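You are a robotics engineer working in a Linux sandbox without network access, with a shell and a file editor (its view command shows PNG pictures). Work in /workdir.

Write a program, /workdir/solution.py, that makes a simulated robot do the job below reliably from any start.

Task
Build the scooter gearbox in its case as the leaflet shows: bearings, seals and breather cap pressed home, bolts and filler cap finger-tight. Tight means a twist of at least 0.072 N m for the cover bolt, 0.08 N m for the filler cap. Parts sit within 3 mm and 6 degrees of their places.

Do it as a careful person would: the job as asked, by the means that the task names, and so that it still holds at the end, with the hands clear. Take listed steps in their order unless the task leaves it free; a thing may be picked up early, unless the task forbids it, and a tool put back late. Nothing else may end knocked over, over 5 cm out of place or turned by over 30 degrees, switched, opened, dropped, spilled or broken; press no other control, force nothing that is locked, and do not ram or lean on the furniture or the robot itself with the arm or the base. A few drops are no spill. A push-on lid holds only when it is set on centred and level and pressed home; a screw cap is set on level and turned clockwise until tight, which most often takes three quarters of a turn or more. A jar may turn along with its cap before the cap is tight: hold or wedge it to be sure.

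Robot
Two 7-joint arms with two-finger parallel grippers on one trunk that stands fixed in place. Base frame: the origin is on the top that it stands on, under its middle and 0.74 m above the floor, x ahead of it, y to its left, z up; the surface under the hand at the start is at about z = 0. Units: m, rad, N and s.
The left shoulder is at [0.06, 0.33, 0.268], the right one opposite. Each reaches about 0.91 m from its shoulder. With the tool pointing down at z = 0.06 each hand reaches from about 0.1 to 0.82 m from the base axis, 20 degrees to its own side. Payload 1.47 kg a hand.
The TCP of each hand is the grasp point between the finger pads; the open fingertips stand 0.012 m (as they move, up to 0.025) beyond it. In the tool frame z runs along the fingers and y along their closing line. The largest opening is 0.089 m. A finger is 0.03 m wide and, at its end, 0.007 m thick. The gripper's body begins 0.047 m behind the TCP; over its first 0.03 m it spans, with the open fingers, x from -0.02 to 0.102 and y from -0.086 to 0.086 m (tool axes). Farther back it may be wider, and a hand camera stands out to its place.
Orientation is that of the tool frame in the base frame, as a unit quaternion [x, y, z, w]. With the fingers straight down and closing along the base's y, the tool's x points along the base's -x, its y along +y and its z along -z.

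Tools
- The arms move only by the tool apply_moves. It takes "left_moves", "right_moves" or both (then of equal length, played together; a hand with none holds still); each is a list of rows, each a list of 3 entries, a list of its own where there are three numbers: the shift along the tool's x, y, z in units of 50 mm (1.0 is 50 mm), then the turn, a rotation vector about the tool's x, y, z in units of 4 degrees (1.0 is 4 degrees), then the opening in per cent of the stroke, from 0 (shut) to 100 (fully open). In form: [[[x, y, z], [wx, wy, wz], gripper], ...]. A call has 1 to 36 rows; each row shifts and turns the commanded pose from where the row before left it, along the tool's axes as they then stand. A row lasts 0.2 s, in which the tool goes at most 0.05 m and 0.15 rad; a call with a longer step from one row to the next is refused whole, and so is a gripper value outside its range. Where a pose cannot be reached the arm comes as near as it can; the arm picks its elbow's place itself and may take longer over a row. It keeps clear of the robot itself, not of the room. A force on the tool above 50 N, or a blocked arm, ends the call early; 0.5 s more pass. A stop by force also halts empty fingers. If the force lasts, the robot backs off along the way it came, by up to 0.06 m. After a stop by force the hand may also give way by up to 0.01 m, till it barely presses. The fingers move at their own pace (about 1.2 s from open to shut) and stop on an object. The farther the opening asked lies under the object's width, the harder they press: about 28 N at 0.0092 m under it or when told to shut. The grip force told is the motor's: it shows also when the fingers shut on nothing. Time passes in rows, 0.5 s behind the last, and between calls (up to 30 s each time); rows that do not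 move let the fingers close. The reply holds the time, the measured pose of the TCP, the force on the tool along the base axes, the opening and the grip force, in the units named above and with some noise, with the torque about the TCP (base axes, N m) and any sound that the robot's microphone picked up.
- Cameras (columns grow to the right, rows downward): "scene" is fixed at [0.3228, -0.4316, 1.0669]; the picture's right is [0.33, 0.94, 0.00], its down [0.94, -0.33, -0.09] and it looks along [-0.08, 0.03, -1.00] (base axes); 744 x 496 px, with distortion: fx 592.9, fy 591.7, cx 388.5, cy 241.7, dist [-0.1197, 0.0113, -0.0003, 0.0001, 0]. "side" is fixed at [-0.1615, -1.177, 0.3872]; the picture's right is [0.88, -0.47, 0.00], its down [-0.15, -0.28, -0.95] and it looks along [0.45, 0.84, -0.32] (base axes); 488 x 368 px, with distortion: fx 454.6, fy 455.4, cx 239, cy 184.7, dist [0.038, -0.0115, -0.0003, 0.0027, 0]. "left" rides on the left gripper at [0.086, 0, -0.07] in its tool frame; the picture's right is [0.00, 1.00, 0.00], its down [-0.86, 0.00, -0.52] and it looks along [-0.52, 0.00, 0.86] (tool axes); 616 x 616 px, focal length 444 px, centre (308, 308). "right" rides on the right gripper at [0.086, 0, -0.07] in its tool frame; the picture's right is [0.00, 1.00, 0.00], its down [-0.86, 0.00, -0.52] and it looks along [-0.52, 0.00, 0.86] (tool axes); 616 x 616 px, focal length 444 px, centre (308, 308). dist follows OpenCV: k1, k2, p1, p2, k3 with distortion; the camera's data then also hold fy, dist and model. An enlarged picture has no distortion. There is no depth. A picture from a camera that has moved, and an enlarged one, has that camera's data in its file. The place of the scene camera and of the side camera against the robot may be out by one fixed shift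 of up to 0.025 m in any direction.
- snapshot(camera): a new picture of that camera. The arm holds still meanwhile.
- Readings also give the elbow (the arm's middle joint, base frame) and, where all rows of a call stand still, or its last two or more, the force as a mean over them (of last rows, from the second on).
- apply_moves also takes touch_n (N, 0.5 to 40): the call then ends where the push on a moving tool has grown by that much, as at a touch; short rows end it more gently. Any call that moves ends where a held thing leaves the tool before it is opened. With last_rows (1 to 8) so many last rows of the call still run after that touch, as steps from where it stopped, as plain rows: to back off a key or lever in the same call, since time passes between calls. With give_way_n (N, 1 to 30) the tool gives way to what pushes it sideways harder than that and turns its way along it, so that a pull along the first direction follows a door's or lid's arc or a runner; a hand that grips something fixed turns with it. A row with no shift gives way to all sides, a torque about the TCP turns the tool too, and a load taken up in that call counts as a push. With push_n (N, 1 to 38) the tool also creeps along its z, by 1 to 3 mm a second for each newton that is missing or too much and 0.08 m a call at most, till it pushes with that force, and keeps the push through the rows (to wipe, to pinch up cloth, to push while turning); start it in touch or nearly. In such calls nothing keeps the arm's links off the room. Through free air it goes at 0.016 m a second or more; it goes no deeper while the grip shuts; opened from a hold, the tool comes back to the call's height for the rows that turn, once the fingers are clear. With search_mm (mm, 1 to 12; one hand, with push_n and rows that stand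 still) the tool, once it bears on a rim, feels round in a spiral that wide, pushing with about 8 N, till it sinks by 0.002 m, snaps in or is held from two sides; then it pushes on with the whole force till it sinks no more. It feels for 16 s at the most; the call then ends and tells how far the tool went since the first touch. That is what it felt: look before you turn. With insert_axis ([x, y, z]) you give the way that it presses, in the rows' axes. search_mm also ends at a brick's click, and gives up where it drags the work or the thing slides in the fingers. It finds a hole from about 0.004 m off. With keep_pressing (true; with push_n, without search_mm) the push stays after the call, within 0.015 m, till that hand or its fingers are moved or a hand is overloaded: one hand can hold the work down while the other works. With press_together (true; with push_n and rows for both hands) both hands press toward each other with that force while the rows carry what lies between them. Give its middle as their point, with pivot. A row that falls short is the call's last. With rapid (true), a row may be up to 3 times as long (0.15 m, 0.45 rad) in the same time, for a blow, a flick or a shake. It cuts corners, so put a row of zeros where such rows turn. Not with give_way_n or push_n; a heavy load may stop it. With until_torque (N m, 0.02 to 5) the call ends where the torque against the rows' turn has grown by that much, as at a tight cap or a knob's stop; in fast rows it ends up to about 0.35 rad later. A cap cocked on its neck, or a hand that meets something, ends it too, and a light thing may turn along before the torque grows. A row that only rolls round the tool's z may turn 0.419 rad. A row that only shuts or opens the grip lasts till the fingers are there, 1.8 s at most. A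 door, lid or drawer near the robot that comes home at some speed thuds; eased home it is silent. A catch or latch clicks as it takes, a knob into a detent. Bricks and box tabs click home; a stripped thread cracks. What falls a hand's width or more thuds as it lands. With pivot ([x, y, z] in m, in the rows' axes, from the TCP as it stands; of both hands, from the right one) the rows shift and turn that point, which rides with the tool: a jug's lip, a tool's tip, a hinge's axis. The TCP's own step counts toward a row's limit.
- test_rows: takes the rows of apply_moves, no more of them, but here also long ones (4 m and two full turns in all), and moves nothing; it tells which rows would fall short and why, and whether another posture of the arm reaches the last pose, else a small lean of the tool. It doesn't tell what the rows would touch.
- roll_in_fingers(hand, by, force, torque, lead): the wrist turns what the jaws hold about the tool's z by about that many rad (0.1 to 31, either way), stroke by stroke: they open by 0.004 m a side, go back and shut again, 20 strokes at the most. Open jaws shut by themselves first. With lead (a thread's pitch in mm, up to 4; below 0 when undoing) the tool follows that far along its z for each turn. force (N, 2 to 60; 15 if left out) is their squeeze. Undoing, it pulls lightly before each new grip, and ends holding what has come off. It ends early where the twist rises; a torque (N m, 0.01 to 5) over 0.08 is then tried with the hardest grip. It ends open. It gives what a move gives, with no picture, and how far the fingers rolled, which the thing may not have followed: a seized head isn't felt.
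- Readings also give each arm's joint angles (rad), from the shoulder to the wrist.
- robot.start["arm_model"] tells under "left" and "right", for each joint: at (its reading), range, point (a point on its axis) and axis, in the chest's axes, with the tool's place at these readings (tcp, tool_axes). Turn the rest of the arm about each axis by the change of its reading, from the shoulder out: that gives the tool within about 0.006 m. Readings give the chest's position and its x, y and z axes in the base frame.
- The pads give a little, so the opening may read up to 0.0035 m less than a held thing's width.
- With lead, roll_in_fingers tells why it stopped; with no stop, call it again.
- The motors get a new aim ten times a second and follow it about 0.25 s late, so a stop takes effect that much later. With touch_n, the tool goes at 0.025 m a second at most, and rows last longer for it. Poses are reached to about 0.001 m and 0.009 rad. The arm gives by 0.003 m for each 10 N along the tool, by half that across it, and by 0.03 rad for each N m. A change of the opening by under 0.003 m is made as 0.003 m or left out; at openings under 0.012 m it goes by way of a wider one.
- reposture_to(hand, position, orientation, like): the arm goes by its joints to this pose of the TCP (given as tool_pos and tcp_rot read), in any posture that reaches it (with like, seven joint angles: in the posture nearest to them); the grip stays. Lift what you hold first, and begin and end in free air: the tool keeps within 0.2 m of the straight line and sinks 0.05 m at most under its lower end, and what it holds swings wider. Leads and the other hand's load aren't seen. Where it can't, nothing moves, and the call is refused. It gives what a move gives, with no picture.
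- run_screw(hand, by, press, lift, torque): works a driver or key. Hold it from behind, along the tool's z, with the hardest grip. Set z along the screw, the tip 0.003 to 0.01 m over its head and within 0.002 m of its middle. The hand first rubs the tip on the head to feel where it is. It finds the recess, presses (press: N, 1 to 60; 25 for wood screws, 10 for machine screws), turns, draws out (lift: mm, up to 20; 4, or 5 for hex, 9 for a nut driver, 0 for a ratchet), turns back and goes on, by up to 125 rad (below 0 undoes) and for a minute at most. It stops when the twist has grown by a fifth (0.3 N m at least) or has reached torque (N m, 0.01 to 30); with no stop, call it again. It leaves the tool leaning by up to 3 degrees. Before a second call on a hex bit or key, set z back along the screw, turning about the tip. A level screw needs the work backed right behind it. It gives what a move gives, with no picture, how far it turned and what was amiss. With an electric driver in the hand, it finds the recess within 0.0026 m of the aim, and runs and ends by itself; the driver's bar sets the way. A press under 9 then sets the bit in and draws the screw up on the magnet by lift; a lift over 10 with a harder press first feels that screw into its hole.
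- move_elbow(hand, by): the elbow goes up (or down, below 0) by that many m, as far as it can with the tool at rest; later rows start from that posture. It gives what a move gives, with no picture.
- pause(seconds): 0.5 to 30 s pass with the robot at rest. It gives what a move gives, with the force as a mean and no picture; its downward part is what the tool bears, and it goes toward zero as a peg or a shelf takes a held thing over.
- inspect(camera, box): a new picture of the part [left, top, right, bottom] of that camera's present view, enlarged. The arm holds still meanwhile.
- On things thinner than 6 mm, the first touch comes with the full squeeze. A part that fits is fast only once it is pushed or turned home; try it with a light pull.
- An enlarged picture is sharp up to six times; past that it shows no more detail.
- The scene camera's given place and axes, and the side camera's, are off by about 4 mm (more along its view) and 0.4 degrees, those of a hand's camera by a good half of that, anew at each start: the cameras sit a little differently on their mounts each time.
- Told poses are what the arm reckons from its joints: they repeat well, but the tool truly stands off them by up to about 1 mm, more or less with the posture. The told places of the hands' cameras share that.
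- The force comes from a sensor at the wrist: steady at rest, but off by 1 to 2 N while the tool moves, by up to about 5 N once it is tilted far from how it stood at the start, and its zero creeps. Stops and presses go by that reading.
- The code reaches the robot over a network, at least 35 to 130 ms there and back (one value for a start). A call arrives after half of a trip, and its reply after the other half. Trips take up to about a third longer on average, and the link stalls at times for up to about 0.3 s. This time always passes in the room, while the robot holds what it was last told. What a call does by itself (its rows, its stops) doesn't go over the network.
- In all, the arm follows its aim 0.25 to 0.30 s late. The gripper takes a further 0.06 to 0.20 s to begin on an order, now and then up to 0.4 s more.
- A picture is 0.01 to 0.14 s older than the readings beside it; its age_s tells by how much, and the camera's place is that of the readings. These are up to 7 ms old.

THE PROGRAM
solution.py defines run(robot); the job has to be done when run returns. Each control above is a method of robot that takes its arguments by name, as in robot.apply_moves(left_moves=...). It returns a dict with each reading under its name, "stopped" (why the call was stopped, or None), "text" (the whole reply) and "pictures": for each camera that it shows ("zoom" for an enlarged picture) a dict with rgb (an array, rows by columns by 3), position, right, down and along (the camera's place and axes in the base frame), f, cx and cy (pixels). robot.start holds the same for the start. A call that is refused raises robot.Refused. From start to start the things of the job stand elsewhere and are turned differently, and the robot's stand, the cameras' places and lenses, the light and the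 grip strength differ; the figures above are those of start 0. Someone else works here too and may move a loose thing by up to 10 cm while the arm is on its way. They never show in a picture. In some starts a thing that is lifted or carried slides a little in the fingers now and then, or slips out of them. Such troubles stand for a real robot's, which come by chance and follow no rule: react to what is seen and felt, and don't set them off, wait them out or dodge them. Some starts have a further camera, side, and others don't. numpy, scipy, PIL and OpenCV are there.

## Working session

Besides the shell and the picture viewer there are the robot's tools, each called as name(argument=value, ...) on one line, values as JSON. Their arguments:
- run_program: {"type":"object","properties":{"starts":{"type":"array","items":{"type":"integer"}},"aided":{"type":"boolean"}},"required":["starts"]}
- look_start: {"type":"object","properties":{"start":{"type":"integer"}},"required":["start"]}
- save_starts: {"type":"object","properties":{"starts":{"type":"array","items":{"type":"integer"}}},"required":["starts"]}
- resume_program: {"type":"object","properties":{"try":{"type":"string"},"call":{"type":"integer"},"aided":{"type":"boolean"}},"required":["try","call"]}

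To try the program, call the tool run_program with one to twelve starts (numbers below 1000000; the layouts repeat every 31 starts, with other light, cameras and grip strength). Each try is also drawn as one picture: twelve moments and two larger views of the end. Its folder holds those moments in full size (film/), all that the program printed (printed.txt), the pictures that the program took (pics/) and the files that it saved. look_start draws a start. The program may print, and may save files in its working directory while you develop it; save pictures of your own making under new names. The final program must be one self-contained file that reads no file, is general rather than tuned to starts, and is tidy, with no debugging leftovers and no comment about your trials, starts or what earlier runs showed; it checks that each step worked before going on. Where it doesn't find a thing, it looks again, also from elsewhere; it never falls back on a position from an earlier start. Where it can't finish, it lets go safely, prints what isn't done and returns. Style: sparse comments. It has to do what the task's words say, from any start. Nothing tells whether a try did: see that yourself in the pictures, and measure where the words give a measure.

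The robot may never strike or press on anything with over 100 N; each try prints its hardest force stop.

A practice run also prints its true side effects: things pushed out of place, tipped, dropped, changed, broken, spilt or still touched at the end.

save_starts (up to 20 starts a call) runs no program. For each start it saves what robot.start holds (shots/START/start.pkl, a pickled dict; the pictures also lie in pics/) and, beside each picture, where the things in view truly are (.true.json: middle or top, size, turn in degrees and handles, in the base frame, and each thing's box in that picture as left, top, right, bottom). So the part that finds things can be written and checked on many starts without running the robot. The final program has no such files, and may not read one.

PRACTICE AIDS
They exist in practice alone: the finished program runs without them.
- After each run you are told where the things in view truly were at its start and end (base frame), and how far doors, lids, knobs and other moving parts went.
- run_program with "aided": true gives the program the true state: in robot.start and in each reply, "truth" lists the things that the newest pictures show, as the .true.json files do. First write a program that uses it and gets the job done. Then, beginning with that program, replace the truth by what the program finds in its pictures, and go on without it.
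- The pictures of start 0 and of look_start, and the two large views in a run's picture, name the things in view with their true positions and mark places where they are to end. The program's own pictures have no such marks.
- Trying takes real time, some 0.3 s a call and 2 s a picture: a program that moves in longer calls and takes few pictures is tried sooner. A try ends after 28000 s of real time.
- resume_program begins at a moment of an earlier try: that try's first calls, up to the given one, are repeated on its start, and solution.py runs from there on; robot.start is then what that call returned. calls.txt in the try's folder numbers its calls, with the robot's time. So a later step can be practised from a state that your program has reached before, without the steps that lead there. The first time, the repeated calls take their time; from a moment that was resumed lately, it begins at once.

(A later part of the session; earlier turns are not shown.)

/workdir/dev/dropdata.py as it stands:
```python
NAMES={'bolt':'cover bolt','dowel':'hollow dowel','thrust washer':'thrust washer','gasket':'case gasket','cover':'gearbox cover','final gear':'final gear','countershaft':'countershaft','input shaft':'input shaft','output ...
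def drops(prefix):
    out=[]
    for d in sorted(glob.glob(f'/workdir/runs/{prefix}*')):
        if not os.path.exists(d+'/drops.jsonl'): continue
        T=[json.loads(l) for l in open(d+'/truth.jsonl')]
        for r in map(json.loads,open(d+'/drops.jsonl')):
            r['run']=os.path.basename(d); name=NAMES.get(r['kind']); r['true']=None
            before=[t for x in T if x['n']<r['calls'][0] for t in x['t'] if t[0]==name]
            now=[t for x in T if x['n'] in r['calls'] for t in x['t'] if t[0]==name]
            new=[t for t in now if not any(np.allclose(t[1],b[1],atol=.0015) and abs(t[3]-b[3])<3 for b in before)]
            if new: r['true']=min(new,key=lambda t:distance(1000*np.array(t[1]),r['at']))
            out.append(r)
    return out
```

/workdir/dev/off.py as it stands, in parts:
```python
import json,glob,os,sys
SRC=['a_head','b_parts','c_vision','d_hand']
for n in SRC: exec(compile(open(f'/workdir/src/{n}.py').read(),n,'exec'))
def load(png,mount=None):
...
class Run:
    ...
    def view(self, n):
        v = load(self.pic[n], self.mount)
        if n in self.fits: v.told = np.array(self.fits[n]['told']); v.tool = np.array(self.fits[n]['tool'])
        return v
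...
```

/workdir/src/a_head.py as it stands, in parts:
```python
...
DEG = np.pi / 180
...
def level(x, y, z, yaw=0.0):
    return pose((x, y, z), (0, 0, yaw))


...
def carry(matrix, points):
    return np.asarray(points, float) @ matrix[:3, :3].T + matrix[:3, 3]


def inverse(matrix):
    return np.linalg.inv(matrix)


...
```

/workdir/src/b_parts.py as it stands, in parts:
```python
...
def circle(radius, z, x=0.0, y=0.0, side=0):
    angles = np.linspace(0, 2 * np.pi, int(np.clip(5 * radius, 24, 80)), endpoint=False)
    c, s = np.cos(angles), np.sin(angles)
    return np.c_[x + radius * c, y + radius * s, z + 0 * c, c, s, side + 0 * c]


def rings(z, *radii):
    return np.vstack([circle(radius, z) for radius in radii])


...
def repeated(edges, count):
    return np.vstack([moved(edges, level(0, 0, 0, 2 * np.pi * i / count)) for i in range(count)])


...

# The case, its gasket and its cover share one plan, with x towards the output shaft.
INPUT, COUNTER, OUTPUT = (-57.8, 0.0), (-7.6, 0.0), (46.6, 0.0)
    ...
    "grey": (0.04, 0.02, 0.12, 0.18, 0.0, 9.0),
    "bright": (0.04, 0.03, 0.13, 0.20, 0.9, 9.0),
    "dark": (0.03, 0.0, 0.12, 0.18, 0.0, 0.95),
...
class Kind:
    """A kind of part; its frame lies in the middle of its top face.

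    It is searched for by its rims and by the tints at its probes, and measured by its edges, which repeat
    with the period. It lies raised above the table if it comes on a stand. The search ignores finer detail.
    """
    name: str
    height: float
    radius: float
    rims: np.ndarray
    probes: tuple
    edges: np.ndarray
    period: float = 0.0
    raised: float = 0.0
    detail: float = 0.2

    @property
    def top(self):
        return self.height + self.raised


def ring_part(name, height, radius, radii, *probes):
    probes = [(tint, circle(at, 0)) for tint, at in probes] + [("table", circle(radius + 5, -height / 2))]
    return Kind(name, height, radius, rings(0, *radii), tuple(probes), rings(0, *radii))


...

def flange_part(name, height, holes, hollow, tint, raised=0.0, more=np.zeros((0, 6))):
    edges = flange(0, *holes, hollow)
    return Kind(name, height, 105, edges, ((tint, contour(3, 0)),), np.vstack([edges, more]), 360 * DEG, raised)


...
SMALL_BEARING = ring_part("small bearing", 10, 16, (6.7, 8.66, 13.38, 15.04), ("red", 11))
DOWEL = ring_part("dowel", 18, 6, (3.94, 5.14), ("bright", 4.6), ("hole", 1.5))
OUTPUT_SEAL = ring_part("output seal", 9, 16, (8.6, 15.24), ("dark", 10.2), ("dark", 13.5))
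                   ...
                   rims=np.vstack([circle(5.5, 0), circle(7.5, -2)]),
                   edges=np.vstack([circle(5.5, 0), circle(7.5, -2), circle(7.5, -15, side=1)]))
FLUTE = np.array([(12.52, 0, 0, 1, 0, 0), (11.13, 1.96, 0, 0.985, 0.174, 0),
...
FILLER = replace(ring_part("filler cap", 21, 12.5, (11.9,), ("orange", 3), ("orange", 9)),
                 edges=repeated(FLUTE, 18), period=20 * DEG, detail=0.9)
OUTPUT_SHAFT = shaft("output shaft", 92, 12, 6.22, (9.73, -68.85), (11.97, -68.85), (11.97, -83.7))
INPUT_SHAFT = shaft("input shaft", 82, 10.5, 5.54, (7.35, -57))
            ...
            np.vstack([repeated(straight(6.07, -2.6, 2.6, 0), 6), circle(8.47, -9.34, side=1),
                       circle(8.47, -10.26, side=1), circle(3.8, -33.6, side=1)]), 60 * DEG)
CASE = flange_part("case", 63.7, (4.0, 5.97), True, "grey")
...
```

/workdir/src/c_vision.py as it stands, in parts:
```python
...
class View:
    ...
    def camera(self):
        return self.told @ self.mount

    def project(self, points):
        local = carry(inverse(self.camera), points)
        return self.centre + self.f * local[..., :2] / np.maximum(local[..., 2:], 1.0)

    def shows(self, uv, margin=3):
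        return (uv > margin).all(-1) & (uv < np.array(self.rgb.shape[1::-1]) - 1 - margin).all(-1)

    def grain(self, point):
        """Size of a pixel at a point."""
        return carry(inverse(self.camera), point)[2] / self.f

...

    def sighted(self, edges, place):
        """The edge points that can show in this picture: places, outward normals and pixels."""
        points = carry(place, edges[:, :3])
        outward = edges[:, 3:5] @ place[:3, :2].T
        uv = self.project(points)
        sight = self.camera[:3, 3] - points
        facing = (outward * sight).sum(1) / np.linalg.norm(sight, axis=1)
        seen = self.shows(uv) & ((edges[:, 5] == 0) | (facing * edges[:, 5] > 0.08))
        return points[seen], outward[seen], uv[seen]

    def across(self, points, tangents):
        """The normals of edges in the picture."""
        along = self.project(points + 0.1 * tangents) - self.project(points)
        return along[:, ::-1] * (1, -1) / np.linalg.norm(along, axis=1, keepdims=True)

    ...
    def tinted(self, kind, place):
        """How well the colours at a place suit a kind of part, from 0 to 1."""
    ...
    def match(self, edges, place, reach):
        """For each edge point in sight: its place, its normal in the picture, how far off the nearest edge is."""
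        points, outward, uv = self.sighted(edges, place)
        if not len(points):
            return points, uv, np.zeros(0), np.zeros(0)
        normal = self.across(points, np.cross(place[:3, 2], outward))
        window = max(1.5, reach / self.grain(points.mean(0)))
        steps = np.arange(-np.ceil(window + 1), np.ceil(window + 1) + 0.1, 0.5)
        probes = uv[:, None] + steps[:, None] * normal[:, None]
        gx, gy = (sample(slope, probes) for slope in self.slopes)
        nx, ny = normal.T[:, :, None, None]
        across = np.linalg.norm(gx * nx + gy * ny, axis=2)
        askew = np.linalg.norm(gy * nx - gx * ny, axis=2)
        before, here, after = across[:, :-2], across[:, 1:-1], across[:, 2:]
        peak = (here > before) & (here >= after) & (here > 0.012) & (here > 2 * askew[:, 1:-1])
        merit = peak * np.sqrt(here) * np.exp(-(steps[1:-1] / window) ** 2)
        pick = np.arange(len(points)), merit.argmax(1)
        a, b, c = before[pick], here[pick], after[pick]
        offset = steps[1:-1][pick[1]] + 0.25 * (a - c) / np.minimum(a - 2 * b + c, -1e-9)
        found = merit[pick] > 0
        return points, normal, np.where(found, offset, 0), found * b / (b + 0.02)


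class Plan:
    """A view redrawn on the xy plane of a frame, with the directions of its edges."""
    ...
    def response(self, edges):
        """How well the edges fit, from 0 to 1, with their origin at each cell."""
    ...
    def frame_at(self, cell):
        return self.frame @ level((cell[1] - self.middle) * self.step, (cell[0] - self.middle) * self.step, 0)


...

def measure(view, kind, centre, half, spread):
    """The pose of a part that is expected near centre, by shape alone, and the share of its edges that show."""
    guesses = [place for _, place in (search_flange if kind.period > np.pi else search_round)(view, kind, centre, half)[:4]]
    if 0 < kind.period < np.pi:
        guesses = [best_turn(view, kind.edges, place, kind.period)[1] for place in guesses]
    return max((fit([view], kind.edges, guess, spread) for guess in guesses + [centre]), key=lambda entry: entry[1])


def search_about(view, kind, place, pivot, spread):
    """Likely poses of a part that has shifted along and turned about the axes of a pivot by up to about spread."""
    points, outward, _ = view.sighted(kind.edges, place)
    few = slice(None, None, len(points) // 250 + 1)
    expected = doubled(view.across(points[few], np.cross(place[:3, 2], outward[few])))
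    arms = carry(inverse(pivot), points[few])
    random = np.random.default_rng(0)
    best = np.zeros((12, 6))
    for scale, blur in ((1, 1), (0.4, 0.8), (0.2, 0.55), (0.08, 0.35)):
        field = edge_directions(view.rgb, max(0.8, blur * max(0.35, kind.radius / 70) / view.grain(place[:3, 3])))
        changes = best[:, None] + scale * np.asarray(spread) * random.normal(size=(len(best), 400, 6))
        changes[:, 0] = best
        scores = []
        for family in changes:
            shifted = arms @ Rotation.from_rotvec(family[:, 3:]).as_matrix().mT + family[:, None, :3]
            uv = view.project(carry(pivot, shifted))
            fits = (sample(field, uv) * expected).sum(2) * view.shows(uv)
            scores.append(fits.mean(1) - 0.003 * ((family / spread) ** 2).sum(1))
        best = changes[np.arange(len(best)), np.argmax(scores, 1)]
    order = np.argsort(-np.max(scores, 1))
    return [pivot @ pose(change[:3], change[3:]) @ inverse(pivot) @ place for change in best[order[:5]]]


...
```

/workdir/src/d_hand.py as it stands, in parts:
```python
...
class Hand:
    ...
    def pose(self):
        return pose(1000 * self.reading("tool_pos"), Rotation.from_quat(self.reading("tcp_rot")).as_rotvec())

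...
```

View /tmp/b.jpg

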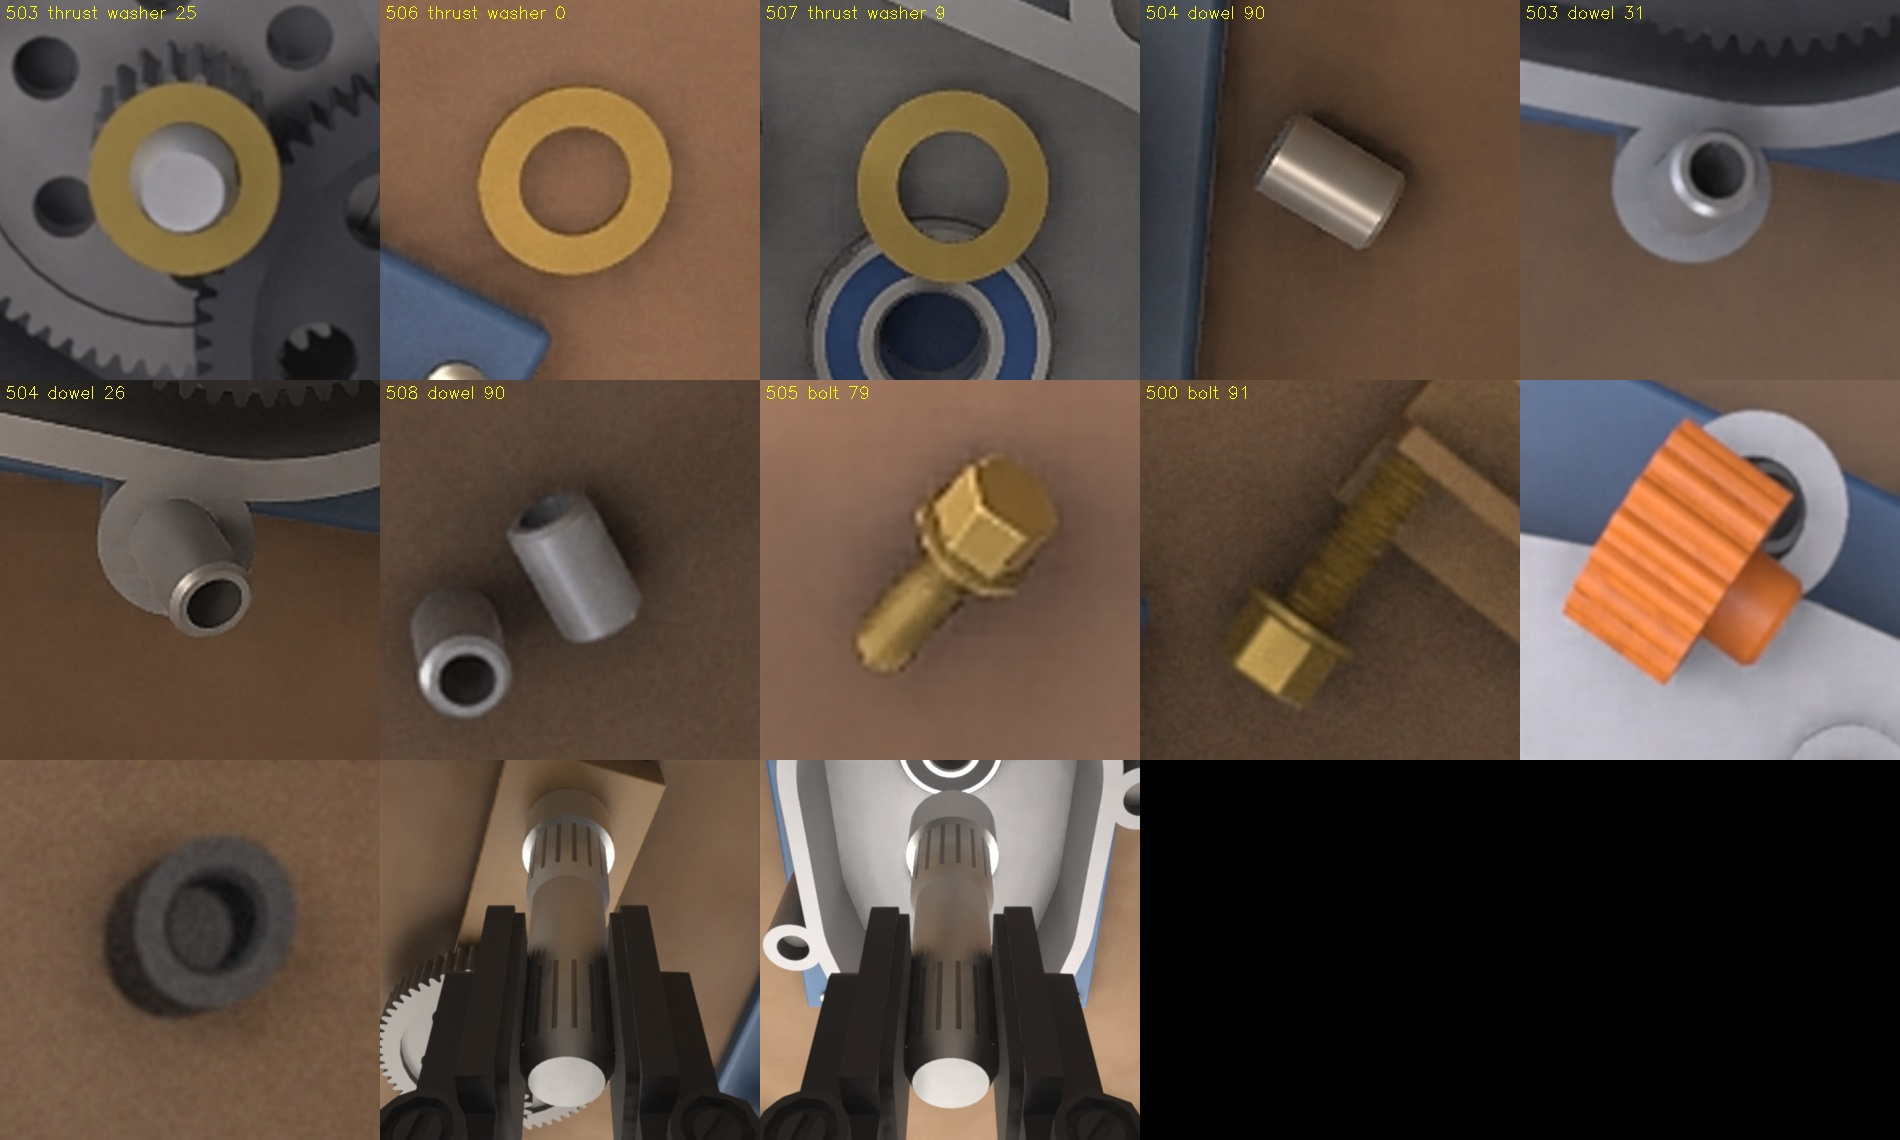

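```bash
cd /workdir && cat > dev/sub.py <<'EOF'
def sub(path, old, new):
    s=open(path).read(); assert s.count(old)==1,(path,old,s.count(old)); open(path,'w').write(s.replace(old,new))
def cut(path, start, end, new):
    s=open(path).read(); a=s.index(start); b=s.index(end,a) if end else len(s); open(path,'w').write(s[:a]+new+s[b:])
A,P,V,H,B,J=('/workdir/src/'+n+'.py' for n in ('a_head','b_parts','c_vision','d_hand','e_bench','f_job'))
EOF
python - <<'EOF'
exec(open('/workdir/dev/sub.py').read())
sub(P,'''# The case, its gasket''','''def silhouette(profile, eye):
    """The edges of a turned body that show from a point in its own frame; those along its axis have no normal."""
    edges = [circle(*corner) for corner in profile]
    for (radius, top), (_, foot) in zip(profile, profile[1:]):
        if top - foot > 3 and np.hypot(*eye[:2]) > 2 * radius:
            for side in (1, -1):
                angle = np.arctan2(eye[1], eye[0]) + side * np.arccos(radius / np.hypot(*eye[:2]))
                ends = [(radius * np.cos(angle), radius * np.sin(angle), z, 0, 0, 0) for z in (top - 0.5, foot + 0.5)]
                edges.append(np.linspace(*ends, int(1.5 * (top - foot))))
    edges = np.vstack(edges)
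    radii, heights = np.transpose(profile)
    x, y, z = (edges[:, :3] + np.geomspace(1, 4 * radii.max(), 16)[:, None, None] * (eye / np.linalg.norm(eye))).T
    inside = np.hypot(x, y) < np.interp(-z, -heights, radii, 0, 0) - 0.2
    return edges[~inside.any(1)]


# The case, its gasket''')
sub(P,'''    with the period. It lies raised above the table if it comes on a stand. The search ignores finer detail.
''','''    with the period. It lies raised above the table if it comes on a stand. The search ignores finer detail.
    When it has fallen it is known by its profile (radius, z) and its skin, tilted by up to topple degrees.
''')
sub(P,'''    detail: float = 0.2

''','''    detail: float = 0.2
    profile: tuple = ()
    skin: tuple = ()
    topple: float = 180.0

    @cached_property
    def fallen(self):
        return replace(self, probes=self.skin, edges=partial(silhouette, self.profile)) if self.profile else self

''')
cut(P,'def ring_part(','def flange_part(','''def core(tint, radius, length):
    return (tint, np.vstack([circle(radius, z) for z in np.linspace(-0.1, -0.9, 5) * length])),


def ring_part(name, height, radius, radii, *probes):
    probes = tuple((tint, circle(at, 0)) for tint, at in probes)
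    upper = [(at, 0) for at in radii] + [(radius, radii[-1] - radius)]
    return Kind(name, height, radius, rings(0, *radii), (*probes, ("table", circle(radius + 5, -height / 2))),
                rings(0, *radii), profile=(*upper, *((at, -height - z) for at, z in upper[::-1])), skin=probes, topple=90)


def shaft(name, height, radius, steps, *profile):
    probes = (("bright", circle(3.0, 0)), ("grey", circle(radius - 2, 24 - height, side=1)),
              ("wood", circle(17, 10 - height, side=1)))
    edges = np.vstack([circle(*profile[0])] + [circle(*profile[step], side=1) for step in steps])
    return Kind(name, height, radius, circle(*profile[0]), probes, edges, raised=6, profile=profile,
                skin=core("steel", 4, height))


def gear(name, height, radius, hub, recess, hole, raised, *profile):
    probes = (("grey", circle(hub[-1] - 2.5, 0)), ("grey", circle(recess[0] + 2, recess[1])))
    edges = np.vstack([rings(0, *hub), repeated(circle(*hole), 6)])
    return Kind(name, height, radius, np.vstack([rings(0, *hub), circle(*recess)]), probes, edges, 60 * DEG, raised,
                profile=(*((at, 0) for at in hub), *profile), skin=probes, topple=45)


''')
sub(P,'''DOWEL = ring_part("dowel", 18, 6, (3.94, 5.14), ("bright", 4.6), ("hole", 1.5))''','''DOWEL = replace(ring_part("dowel", 18, 6, (3.94, 5.14), ("bright", 4.6), ("hole", 1.5)), skin=core("steel", 4.6, 18))''')
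sub(P,'''circle(7.5, -15, side=1)]))''','''circle(7.5, -15, side=1)]),
                   profile=((5.5, 0), (7.5, -2), (7.5, -15), (4.3, -15)), skin=core("dark", 5, 15), topple=180)''')
sub(P,'''period=20 * DEG, detail=0.9)''','''period=20 * DEG, detail=0.9, skin=core("orange", 4, 21), topple=180,
                 profile=((12.3, 0), (12.3, -13.5), (5.7, -13.5), (5.7, -20.5)))''')
cut(P,'OUTPUT_SHAFT = ','RAILS = ','''OUTPUT_SHAFT = shaft("output shaft", 92, 12, (4, 5, 6), (6.22, 0), (8.3, -2), (8.3, -48), (9.73, -50), (9.73, -68.85),
                     (11.97, -68.85), (11.97, -83.7), (7.3, -83.7), (7.3, -91.5))
INPUT_SHAFT = shaft("input shaft", 82, 10.5, (2,), (5.54, 0), (7.35, -1.8), (7.35, -57), (10.5, -57), (10.5, -73.6),
                    (4.8, -73.6), (4.8, -81.5))
COUNTERSHAFT = gear("countershaft", 52, 39, (5.52,), (31.9, -31), (4.95, -33.45, 21.97), 6, (7.35, -1.8), (7.35, -13),
                    (14, -13), (14, -31), (31.9, -31), (38, -31), (38, -43.5), (6.3, -43.5), (6.3, -52))
FINAL_GEAR = gear("final gear", 22, 43, (9.87, 15.02), (34.85, -10), (5.93, -12.55, 24.95), 0, (15.02, -10),
                  (34.85, -10), (42, -10), (42, -22))
WASHER = Kind("thrust washer", 2, 13, rings(0, 7.7, 13), (("yellow", circle(10.3, 0)), ("hole", circle(3, 0))),
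              rings(0, 7.7, 13), raised=14, profile=((7.7, 0), (13, 0), (13, -2)), skin=(("yellow", circle(10.3, 0)),),
              topple=60)
''')
sub(P,'''circle(3.8, -33.6, side=1)]), 60 * DEG)''','''circle(3.8, -33.6, side=1)]), 60 * DEG,
            profile=((6.5, 0), (6.5, -9.3), (8.47, -9.8), (3.9, -10.3), (3.9, -35)), skin=core("yellow", 2, 36))''')
sub(P,'''    "bright": (''','''    "steel": (0.07, 0.05, 0.15, 0.2, 0.0, 9.0),
    "bright": (''')
# tangents instead of normals
cut(V,'    def sighted(','    def across(','''    def sighted(self, edges, place):
        """The edge points that can show in this picture: places, tangents and pixels."""
        if callable(edges):
            edges = edges(carry(inverse(place), self.camera[:3, 3]))
        points = carry(place, edges[:, :3])
        outward = edges[:, 3:5] @ place[:3, :2].T
        uv = self.project(points)
        sight = self.camera[:3, 3] - points
        facing = (outward * sight).sum(1) / np.linalg.norm(sight, axis=1)
        seen = self.shows(uv) & ((edges[:, 5] == 0) | (facing * edges[:, 5] > 0.08))
        tangents = np.c_[-edges[:, 4], edges[:, 3], ~edges[:, 3:5].any(1)] @ place[:3, :3].T
        return points[seen], tangents[seen], uv[seen]

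''')
sub(V,'''        points, outward, uv = self.sighted(edges, place)''','''        points, tangents, uv = self.sighted(edges, place)''')
sub(V,'''self.across(points, np.cross(place[:3, 2], outward))''','''self.across(points, tangents)''')
sub(V,'''    points, outward, _ = view.sighted(kind.edges, place)''','''    points, tangents, _ = view.sighted(kind.edges, place)''')
sub(V,'''np.cross(place[:3, 2], outward[few]))''','''tangents[few])''')
sub(V,'''def measure(view''','''def cast(view, edges, place, frame):
    """A thing's edges as they show on the xy plane of a frame."""
    points, tangents, _ = view.sighted(edges, place)
    eye = carry(inverse(frame), view.camera[:3, 3])
    rays = carry(inverse(frame), [points, points + 0.1 * tangents]) - eye
    here, there = eye - rays * eye[2] / rays[..., 2:]
    along = (there - here)[:, :2] / np.linalg.norm(there - here, axis=1, keepdims=True)
    return np.c_[here, along[:, 1], -along[:, 0]]


def search_fallen(view, kind, centre, half):
    """Likely poses of a part of any attitude whose middle lies about on the xy plane of the frame centre."""
    size = np.hypot(kind.radius, kind.height / 2)
    plan = Plan(view, centre, half + size, max(size / 20, 0.8 * view.grain(centre[:3, 3])))
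    found = []
    for tilt in np.arange(0, kind.topple + 1, 15) * DEG:
        for bearing in np.linspace(0, 2 * np.pi, int(min(40, 4 * kind.height + 8) * np.sin(tilt)) + 1, endpoint=False):
            attitude = level(0, 0, 0, bearing) @ pose(turn=(0, tilt, 0)) @ pose((0, 0, kind.height / 2))
            edges = cast(view, kind.edges, centre @ attitude, centre)
            if len(edges) > 20:
                peaks = plan.peaks(plan.response(edges), 0.3, size / 2, 4)
                found += [(score, plan.frame_at(cell) @ attitude) for score, cell in peaks]
    return sorted(((score * view.tinted(kind, place), place) for score, place in found), key=lambda entry: -entry[0])


def measure(view''')
EOF
cat > dev/t16.py <<'EOF'
exec(open('/workdir/dev/off.py').read()); exec(open('/workdir/dev/dropdata.py').read())
import time
from multiprocessing import Pool
KINDS={k.name:k for k in list(globals().values()) if isinstance(k,Kind)}
def mid(k,p): return carry(p,(0,0,-k.height/2))
def one(r):
    cv2.setNumThreads(1)
    k=KINDS[r['kind']].fallen; R=Run(r['run']); t=r['true']; c=1000*np.array(t[1])
    vs=[R.view(n) for n in r['calls']]; v,w=vs[0],vs[2]
    if not v.shows(v.project(c),60): v,w=w,v
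    if not v.shows(v.project(c),60): return None
    if not w.shows(w.project(c),40): w=vs[1] if w is vs[0] else vs[3]
    t0=time.time(); h=min((10,40,75),key=lambda z:abs(z-c[2])); x,y,_=v.foot(h); F=[]
    for dx,dy in product((-60,60),(-60,60)): F+=search_fallen(v,k,level(x+dx,y+dy,h),60)
    F.sort(key=lambda e:-e[0]); top=[]
    for s,p in F:
        if all(np.linalg.norm(mid(k,p)-mid(k,q))>8 for _,q in top): top.append((s,p))
        if len(top)>7: break
    good=[i for i,(s,p) in enumerate(top) if np.linalg.norm(v.project(mid(k,p))-v.project(c))*v.grain(c)<4+k.height/12]
    out=f"{r['run'][-3:]} {r['kind']:14s} {np.round(c)} t{t[3]:3d} {time.time()-t0:.0f}s rank {good[:1]} "+' '.join(f'{s:.2f}' for s,_ in top[:4])
    if good: out+=f" tilt {np.arccos(top[good[0]][1][2,2])/DEG:.0f}"
    return out
D=[r for r in drops('034')+drops('035') if r['true'] and r['kind'] not in('gasket','cover') and (r['true'][3]>10 or r['true'][1][2]<.015) and (len(sys.argv)<2 or sys.argv[1] in r['kind'])]
with Pool(os.cpu_count()) as p:
    for o in p.imap(one,sorted(D,key=lambda r:r['kind'])):
        if o: print(o,flush=True)
EOF
nproc; OMP_NUM_THREADS=1 OPENBLAS_NUM_THREADS=1 timeout 570 python dev/t16.py
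```

```text
2
500 bolt           [ 328. -568.    9.] t 91 5s rank [2] 0.73 0.70 0.53 0.31 tilt 30
500 bolt           [ 473. -599.    7.] t 79 6s rank [3] 0.67 0.59 0.57 0.56 tilt 75
502 bolt           [ 387. -346.   15.] t 44 5s rank [3] 0.70 0.56 0.54 0.54 tilt 45
503 bolt           [ 356. -405.    7.] t 79 5s rank [1] 0.74 0.67 0.57 0.22 tilt 75
504 bolt           [ 209. -318.   17.] t132 6s rank [0] 0.66 0.61 0.56 0.41 tilt 120
504 bolt           [ 235. -588.    7.] t 79 5s rank [3] 0.67 0.38 0.35 0.34 tilt 75
504 bolt           [ 472. -529.    7.] t 79 5s rank [3] 0.60 0.56 0.34 0.32 tilt 15
505 bolt           [ 267. -554.   10.] t102 5s rank [0] 0.66 0.65 0.51 0.43 tilt 120
505 bolt           [ 500. -479.    7.] t 79 5s rank [1] 0.61 0.54 0.51 0.22 tilt 60
506 bolt           [ 348. -385.    7.] t 79 5s rank [1] 0.61 0.52 0.44 0.24 tilt 75
506 bolt           [ 289. -522.   78.] t 21 5s rank [0] 0.64 0.56 0.44 0.35 tilt 30
506 bolt           [ 220. -507.   65.] t103 5s rank [3] 0.76 0.58 0.50 0.34 tilt 105
506 bolt           [ 272. -393.   32.] t 83 5s rank [4] 0.62 0.50 0.43 0.37 tilt 105
507 bolt           [ 268. -340.   70.] t 75 5s rank [0] 0.65 0.64 0.62 0.39 tilt 75
508 bolt           [ 188. -312.    7.] t 79 5s rank [0] 0.58 0.57 0.55 0.40 tilt 60
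508 bolt           [ 312. -505.   66.] t103 5s rank [0] 0.67 0.64 0.43 0.40 tilt 30
508 bolt           [ 395. -460.    7.] t 79 5s rank [1] 0.73 0.58 0.54 0.27 tilt 60
509 bolt           [ 265. -381.   42.] t180 5s rank [0] 0.74 0.43 0.39 0.39 tilt 30
509 bolt           [ 316. -350.   69.] t 71 6s rank [1] 0.69 0.62 0.56 0.43 tilt 75
517 countershaft   [ 296. -426.   50.] t 17 1s rank [0] 0.58 0.51 0.45 0.42 tilt 15
503 dowel          [ 299. -414.   71.] t 15 8s rank [3] 0.83 0.72 0.69 0.66 tilt 0
503 dowel          [ 182. -476.   70.] t 31 8s rank [3] 0.89 0.76 0.72 0.71 tilt 30
504 dowel          [ 252. -563.    6.] t 90 8s rank [2] 0.79 0.72 0.70 0.63 tilt 90
504 dowel          [ 178. -477.   70.] t 26 8s rank [4] 0.90 0.77 0.73 0.63 tilt 30
508 dowel          [ 242. -756.    6.] t 90 8s rank [2] 0.83 0.70 0.69 0.56 tilt 90
509 dowel          [ 227. -476.   70.] t 20 8s rank [2] 0.88 0.79 0.72 0.70 tilt 15
510 final gear     [ 295. -481.   50.] t 15 1s rank [0] 0.82 0.62 0.54 0.54 tilt 15
511 final gear     [ 256. -623.   11.] t  0 1s rank [0] 0.79 0.53 0.47 0.45 tilt 15
513 final gear     [ 247. -481.   50.] t 22 1s rank [0] 0.83 0.60 0.51 0.47 tilt 15
514 final gear     [ 260. -594.   11.] t  0 1s rank [0] 0.69 0.46 0.43 0.41 tilt 15
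517 final gear     [ 295. -483.   67.] t 19 1s rank [0] 0.77 0.64 0.42 0.42 tilt 30
510 input shaft    [ 410. -329.   18.] t 76 4s rank [4] 0.83 0.81 0.77 0.72 tilt 15
512 input shaft    [ 411. -318.   13.] t100 4s rank [1] 0.82 0.70 0.68 0.67 tilt 0
517 input shaft    [ 274. -386.   34.] t 91 4s rank [] 0.80 0.74 0.74 0.71
510 large bearing  [ 290. -477.   26.] t 12 3s rank [0] 0.83 0.53 0.51 0.46 tilt 15
513 large bearing  [ 102. -695.    6.] t  0 3s rank [0] 0.93 0.43 0.41 0.39 tilt 15
510 medium bearing [ 205. -566.   13.] t 29 3s rank [0] 0.98 0.43 0.37 0.26 tilt 15
512 medium bearing [ 214. -718.    6.] t  0 3s rank [0] 0.96 0.30 0.27 0.16 tilt 15
513 medium bearing [  25. -620.    6.] t  0 3s rank [0] 0.96 0.27 0.26 0.23 tilt 15
510 small bearing  [ 189. -577.    5.] t  0 4s rank [0] 0.92 0.17 0.17 0.16 tilt 0
512 small bearing  [ 143. -512.    5.] t  0 4s rank [0] 0.94 0.23 0.23 0.22 tilt 0
513 small bearing  [ 151. -580.    5.] t  0 4s rank [0] 0.95 0.24 0.21 0.21 tilt 15
503 thrust washer  [ 240. -423.   67.] t 25 2s rank [0] 0.94 0.08 0.01 0.01 tilt 0
504 thrust washer  [ 240. -423.   67.] t 23 2s rank [0] 0.77 0.09 0.09 0.08 tilt 30
506 thrust washer  [ 335. -540.    1.] t  0 2s rank [0] 0.97 0.17 0.05 0.04 tilt 0
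```

```bash
cd /workdir && wc -l src/*.py && cat src/a_head.py src/b_parts.py
```

```text
   72 src/a_head.py
  196 src/b_parts.py
  307 src/c_vision.py
  252 src/d_hand.py
  163 src/e_bench.py
  447 src/f_job.py
  111 src/z_dev.py
 1548 total
"""Builds the scooter gearbox with the right hand, in the order of the leaflet.

Lengths are in mm and angles in rad. Poses are 4 x 4 matrices in the robot's base frame.
"""
from contextlib import suppress
from dataclasses import dataclass, replace
from functools import cached_property, partial
from itertools import combinations, permutations, product

import cv2
import numpy as np
from scipy import ndimage
from scipy.optimize import least_squares
from scipy.spatial.transform import Rotation

DEG = np.pi / 180


class Trouble(Exception):
    """A step did not work this time."""


class GiveUp(Exception):
    """The job cannot go on."""


# Poses

def pose(xyz=(0, 0, 0), turn=(0, 0, 0)):
    matrix = np.eye(4)
    matrix[:3, :3] = Rotation.from_rotvec(turn).as_matrix()
    matrix[:3, 3] = xyz
    return matrix


def level(x, y, z, yaw=0.0):
    return pose((x, y, z), (0, 0, yaw))


def upright(x, y, z, yaw, pitch=0.0):
    """Tool pose with the fingers down; the camera looks towards the bearing yaw."""
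    return level(x, y, z, yaw) @ pose(turn=(0, np.pi - pitch, 0))


def carry(matrix, points):
    return np.asarray(points, float) @ matrix[:3, :3].T + matrix[:3, 3]


def inverse(matrix):
    return np.linalg.inv(matrix)


def turn_of(matrix):
    return Rotation.from_matrix(matrix[:3, :3]).as_rotvec()


def yaw_of(matrix):
    return np.arctan2(-matrix[0, 1], matrix[1, 1])


def tilt_of(matrix):
    return np.arccos(min(1.0, abs(matrix[2, 2])))


def wrap(angle, period=2 * np.pi):
    return (angle + period / 2) % period - period / 2


def distance(a, b):
    return float(np.hypot(a[0] - b[0], a[1] - b[1]))


# Shapes. An edge point is x, y, z, its outward normal, and the side from which it shows (0: any, 1: near, -1: far).

def circle(radius, z, x=0.0, y=0.0, side=0):
    angles = np.linspace(0, 2 * np.pi, int(np.clip(5 * radius, 24, 80)), endpoint=False)
    c, s = np.cos(angles), np.sin(angles)
    return np.c_[x + radius * c, y + radius * s, z + 0 * c, c, s, side + 0 * c]


def rings(z, *radii):
    return np.vstack([circle(radius, z) for radius in radii])


def moved(edges, by):
    return np.c_[carry(by, edges[:, :3]), edges[:, 3:5] @ by[:2, :2].T, edges[:, 5]]


def repeated(edges, count):
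    return np.vstack([moved(edges, level(0, 0, 0, 2 * np.pi * i / count)) for i in range(count)])


def straight(x, y_from, y_to, z):
    return np.linspace((x, y_from, z, 1, 0, 0), (x, y_to, z, 1, 0, 0), 8)


def silhouette(profile, eye):
    """The edges of a turned body that show from a point in its own frame; those along its axis have no normal."""
    edges = [circle(*corner) for corner in profile]
    for (radius, top), (_, foot) in zip(profile, profile[1:]):
        if top - foot > 3 and np.hypot(*eye[:2]) > 2 * radius:
            for side in (1, -1):
                angle = np.arctan2(eye[1], eye[0]) + side * np.arccos(radius / np.hypot(*eye[:2]))
                ends = [(radius * np.cos(angle), radius * np.sin(angle), z, 0, 0, 0) for z in (top - 0.5, foot + 0.5)]
                edges.append(np.linspace(*ends, int(1.5 * (top - foot))))
    edges = np.vstack(edges)
    radii, heights = np.transpose(profile)
    x, y, z = (edges[:, :3] + np.geomspace(1, 4 * radii.max(), 16)[:, None, None] * (eye / np.linalg.norm(eye))).T
    inside = np.hypot(x, y) < np.interp(-z, -heights, radii, 0, 0) - 0.2
    return edges[~inside.any(1)]


# The case, its gasket and its cover share one plan, with x towards the output shaft.
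INPUT, COUNTER, OUTPUT = (-57.8, 0.0), (-7.6, 0.0), (46.6, 0.0)
BOLT_HOLES = ((-87.55, -35.33), (87.55, 45.47), (87.55, -45.47), (-87.55, 35.33))
DOWEL_HOLES = ((-17.87, 58.3), (44.5, -61.25))
NIPPLE, FILLER_HOLE = (6.35, 34.13), (8.4, -34.14)
CAVITY = ((INPUT, 33.05), (COUNTER, 46.1), (OUTPUT, 48.05))
WALL, LUG = 6.15, 11.13


def beyond_cavity(points):
    angles = np.linspace(0, 2 * np.pi, 180, endpoint=False)
    normals = np.c_[np.cos(angles), np.sin(angles)]
    support = np.max([normals @ centre + radius for centre, radius in CAVITY], 0)
    return (np.asarray(points)[..., :2] @ normals.T - support).max(-1)


def contour(grown, z):
    """The cavity's outline, grown outwards."""
    corners = np.vstack([circle(radius + grown, 0, *centre)[:, :2] for centre, radius in CAVITY])
    hull = cv2.convexHull(corners.astype(np.float32))[:, 0].astype(float)
    loop = np.vstack([hull, hull[:1]])
    run = np.r_[0, np.cumsum(np.linalg.norm(np.diff(loop, axis=0), axis=1))]
    at = np.arange(0, run[-1], 2.5)
    x, y = (np.interp(at, run, loop[:, i]) for i in (0, 1))
    normal = np.c_[np.roll(y, -1) - np.roll(y, 1), np.roll(x, 1) - np.roll(x, -1)]
    return np.c_[x, y, z + 0 * x, normal / np.linalg.norm(normal, axis=1, keepdims=True), 0 * x]


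def flange(z, bolt_radius, dowel_radius, hollow):
    outer = contour(WALL, z)
    edges = [contour(0, z)] if hollow else []
    for centre in BOLT_HOLES + DOWEL_HOLES:
        lug = circle(LUG, z, *centre)
        outer = outer[np.linalg.norm(outer[:, :2] - centre, axis=1) > LUG + 1]
        edges += [lug[beyond_cavity(lug) > WALL + 1],
                  circle(bolt_radius if centre in BOLT_HOLES else dowel_radius, z, *centre)]
    return np.vstack(edges + [outer])


# Tints as log(red / green) and log(green / blue) with their spreads, then brightness against the surroundings.
TINTS = {
    "table": (0.24, 0.26, 0.10, 0.20, 0.0, 9.0),
    "wood": (0.23, 0.35, 0.13, 0.20, 0.0, 9.0),
    "grey": (0.04, 0.02, 0.12, 0.18, 0.0, 9.0),
    "steel": (0.07, 0.05, 0.15, 0.2, 0.0, 9.0),
    "bright": (0.04, 0.03, 0.13, 0.20, 0.9, 9.0),
    "dark": (0.03, 0.0, 0.12, 0.18, 0.0, 0.95),
    "hole": (0.17, 0.14, 0.18, 0.24, 0.0, 1.0),
    "blue": (-0.32, -0.42, 0.25, 0.25, 0.0, 9.0),
    "red": (0.78, 0.10, 0.22, 0.15, 0.0, 9.0),
    "brown": (0.47, 0.17, 0.12, 0.13, 0.0, 9.0),
    "orange": (0.57, 0.64, 0.20, 0.36, 0.0, 9.0),
    "yellow": (0.18, 0.64, 0.16, 0.20, 0.0, 9.0),
    "green": (-0.34, 0.27, 0.20, 0.20, 0.0, 9.0),
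}


@dataclass(frozen=True, eq=False)
class Kind:
    """A kind of part; its frame lies in the middle of its top face.

    It is searched for by its rims and by the tints at its probes, and measured by its edges, which repeat
    with the period. It lies raised above the table if it comes on a stand. The search ignores finer detail.
    When it has fallen it is known by its profile (radius, z) and its skin, tilted by up to topple degrees.
    """
    name: str
    height: float
    radius: float
    rims: np.ndarray
    probes: tuple
    edges: np.ndarray
    period: float = 0.0
    raised: float = 0.0
    detail: float = 0.2
    profile: tuple = ()
    skin: tuple = ()
    topple: float = 180.0

    @cached_property
    def fallen(self):
        return replace(self, probes=self.skin, edges=partial(silhouette, self.profile)) if self.profile else self

    @property
    def top(self):
        return self.height + self.raised


def core(tint, radius, length):
    return (tint, np.vstack([circle(radius, z) for z in np.linspace(-0.1, -0.9, 5) * length])),


def ring_part(name, height, radius, radii, *probes):
    probes = tuple((tint, circle(at, 0)) for tint, at in probes)
    upper = [(at, 0) for at in radii] + [(radius, radii[-1] - radius)]
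    return Kind(name, height, radius, rings(0, *radii), (*probes, ("table", circle(radius + 5, -height / 2))),
                rings(0, *radii), profile=(*upper, *((at, -height - z) for at, z in upper[::-1])), skin=probes, topple=90)


def shaft(name, height, radius, steps, *profile):
    probes = (("bright", circle(3.0, 0)), ("grey", circle(radius - 2, 24 - height, side=1)),
              ("wood", circle(17, 10 - height, side=1)))
    edges = np.vstack([circle(*profile[0])] + [circle(*profile[step], side=1) for step in steps])
    return Kind(name, height, radius, circle(*profile[0]), probes, edges, raised=6, profile=profile,
                skin=core("steel", 4, height))


def gear(name, height, radius, hub, recess, hole, raised, *profile):
    probes = (("grey", circle(hub[-1] - 2.5, 0)), ("grey", circle(recess[0] + 2, recess[1])))
    edges = np.vstack([rings(0, *hub), repeated(circle(*hole), 6)])
    return Kind(name, height, radius, np.vstack([rings(0, *hub), circle(*recess)]), probes, edges, 60 * DEG, raised,
                profile=(*((at, 0) for at in hub), *profile), skin=probes, topple=45)


def flange_part(name, height, holes, hollow, tint, raised=0.0, more=np.zeros((0, 6))):
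    edges = flange(0, *holes, hollow)
    return Kind(name, height, 105, edges, ((tint, contour(3, 0)),), np.vstack([edges, more]), 360 * DEG, raised)


LARGE_BEARING = ring_part("large bearing", 12, 20, (9.16, 11.16, 17.34, 19.06), ("dark", 14.2), ("bright", 10.2))
MEDIUM_BEARING = ring_part("medium bearing", 11, 17.5, (8.16, 10.16, 14.86, 16.58), ("blue", 12.5))
SMALL_BEARING = ring_part("small bearing", 10, 16, (6.7, 8.66, 13.38, 15.04), ("red", 11))
DOWEL = replace(ring_part("dowel", 18, 6, (3.94, 5.14), ("bright", 4.6), ("hole", 1.5)), skin=core("steel", 4.6, 18))
OUTPUT_SEAL = ring_part("output seal", 9, 16, (8.6, 15.24), ("dark", 10.2), ("dark", 13.5))
INPUT_SEAL = ring_part("input seal", 9, 13, (7.76, 12.12), ("brown", 10))
BREATHER = replace(ring_part("breather cap", 15, 7.5, (5.5,), ("dark", 1.5), ("dark", 4.6)),
                   rims=np.vstack([circle(5.5, 0), circle(7.5, -2)]),
                   edges=np.vstack([circle(5.5, 0), circle(7.5, -2), circle(7.5, -15, side=1)]),
                   profile=((5.5, 0), (7.5, -2), (7.5, -15), (4.3, -15)), skin=core("dark", 5, 15), topple=180)
FLUTE = np.array([(12.52, 0, 0, 1, 0, 0), (11.13, 1.96, 0, 0.985, 0.174, 0),
                  (11.85, 1.13, 0, 0.62, 0.78, 0), (11.85, -1.13, 0, 0.62, -0.78, 0)])
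FILLER = replace(ring_part("filler cap", 21, 12.5, (11.9,), ("orange", 3), ("orange", 9)),
                 edges=repeated(FLUTE, 18), period=20 * DEG, detail=0.9, skin=core("orange", 4, 21), topple=180,
                 profile=((12.3, 0), (12.3, -13.5), (5.7, -13.5), (5.7, -20.5)))
OUTPUT_SHAFT = shaft("output shaft", 92, 12, (4, 5, 6), (6.22, 0), (8.3, -2), (8.3, -48), (9.73, -50), (9.73, -68.85),
                     (11.97, -68.85), (11.97, -83.7), (7.3, -83.7), (7.3, -91.5))
INPUT_SHAFT = shaft("input shaft", 82, 10.5, (2,), (5.54, 0), (7.35, -1.8), (7.35, -57), (10.5, -57), (10.5, -73.6),
                    (4.8, -73.6), (4.8, -81.5))
COUNTERSHAFT = gear("countershaft", 52, 39, (5.52,), (31.9, -31), (4.95, -33.45, 21.97), 6, (7.35, -1.8), (7.35, -13),
                    (14, -13), (14, -31), (31.9, -31), (38, -31), (38, -43.5), (6.3, -43.5), (6.3, -52))
FINAL_GEAR = gear("final gear", 22, 43, (9.87, 15.02), (34.85, -10), (5.93, -12.55, 24.95), 0, (15.02, -10),
                  (34.85, -10), (42, -10), (42, -22))
WASHER = Kind("thrust washer", 2, 13, rings(0, 7.7, 13), (("yellow", circle(10.3, 0)), ("hole", circle(3, 0))),
              rings(0, 7.7, 13), raised=14, profile=((7.7, 0), (13, 0), (13, -2)), skin=(("yellow", circle(10.3, 0)),),
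              topple=60)
RAILS = repeated(np.vstack([straight(x, side * 13, side * 19, -2) for x in (7, 11.2) for side in (1, -1)]), 2)
BOLT = Kind("bolt", 36, 8.5, circle(6.8, 0), (("yellow", circle(4, 0)), ("yellow", circle(7, -9))),
            np.vstack([repeated(straight(6.07, -2.6, 2.6, 0), 6), circle(8.47, -9.34, side=1),
                       circle(8.47, -10.26, side=1), circle(3.8, -33.6, side=1)]), 60 * DEG,
            profile=((6.5, 0), (6.5, -9.3), (8.47, -9.8), (3.9, -10.3), (3.9, -35)), skin=core("yellow", 2, 36))
CASE = flange_part("case", 63.7, (4.0, 5.97), True, "grey")
GASKET = flange_part("gasket", 1.2, (4.57, 6.37), True, "green", 12)
COVER = flange_part("cover", 6, (4.4, 6.2), False, "grey", more=np.vstack(
    [circle(radius, 12, *centre) for centre, radii in ((INPUT, (13.17, 18.1)), (OUTPUT, (16.19, 21.12)))
     for radius in radii] + [circle(6.08, 3, *FILLER_HOLE)]))
```

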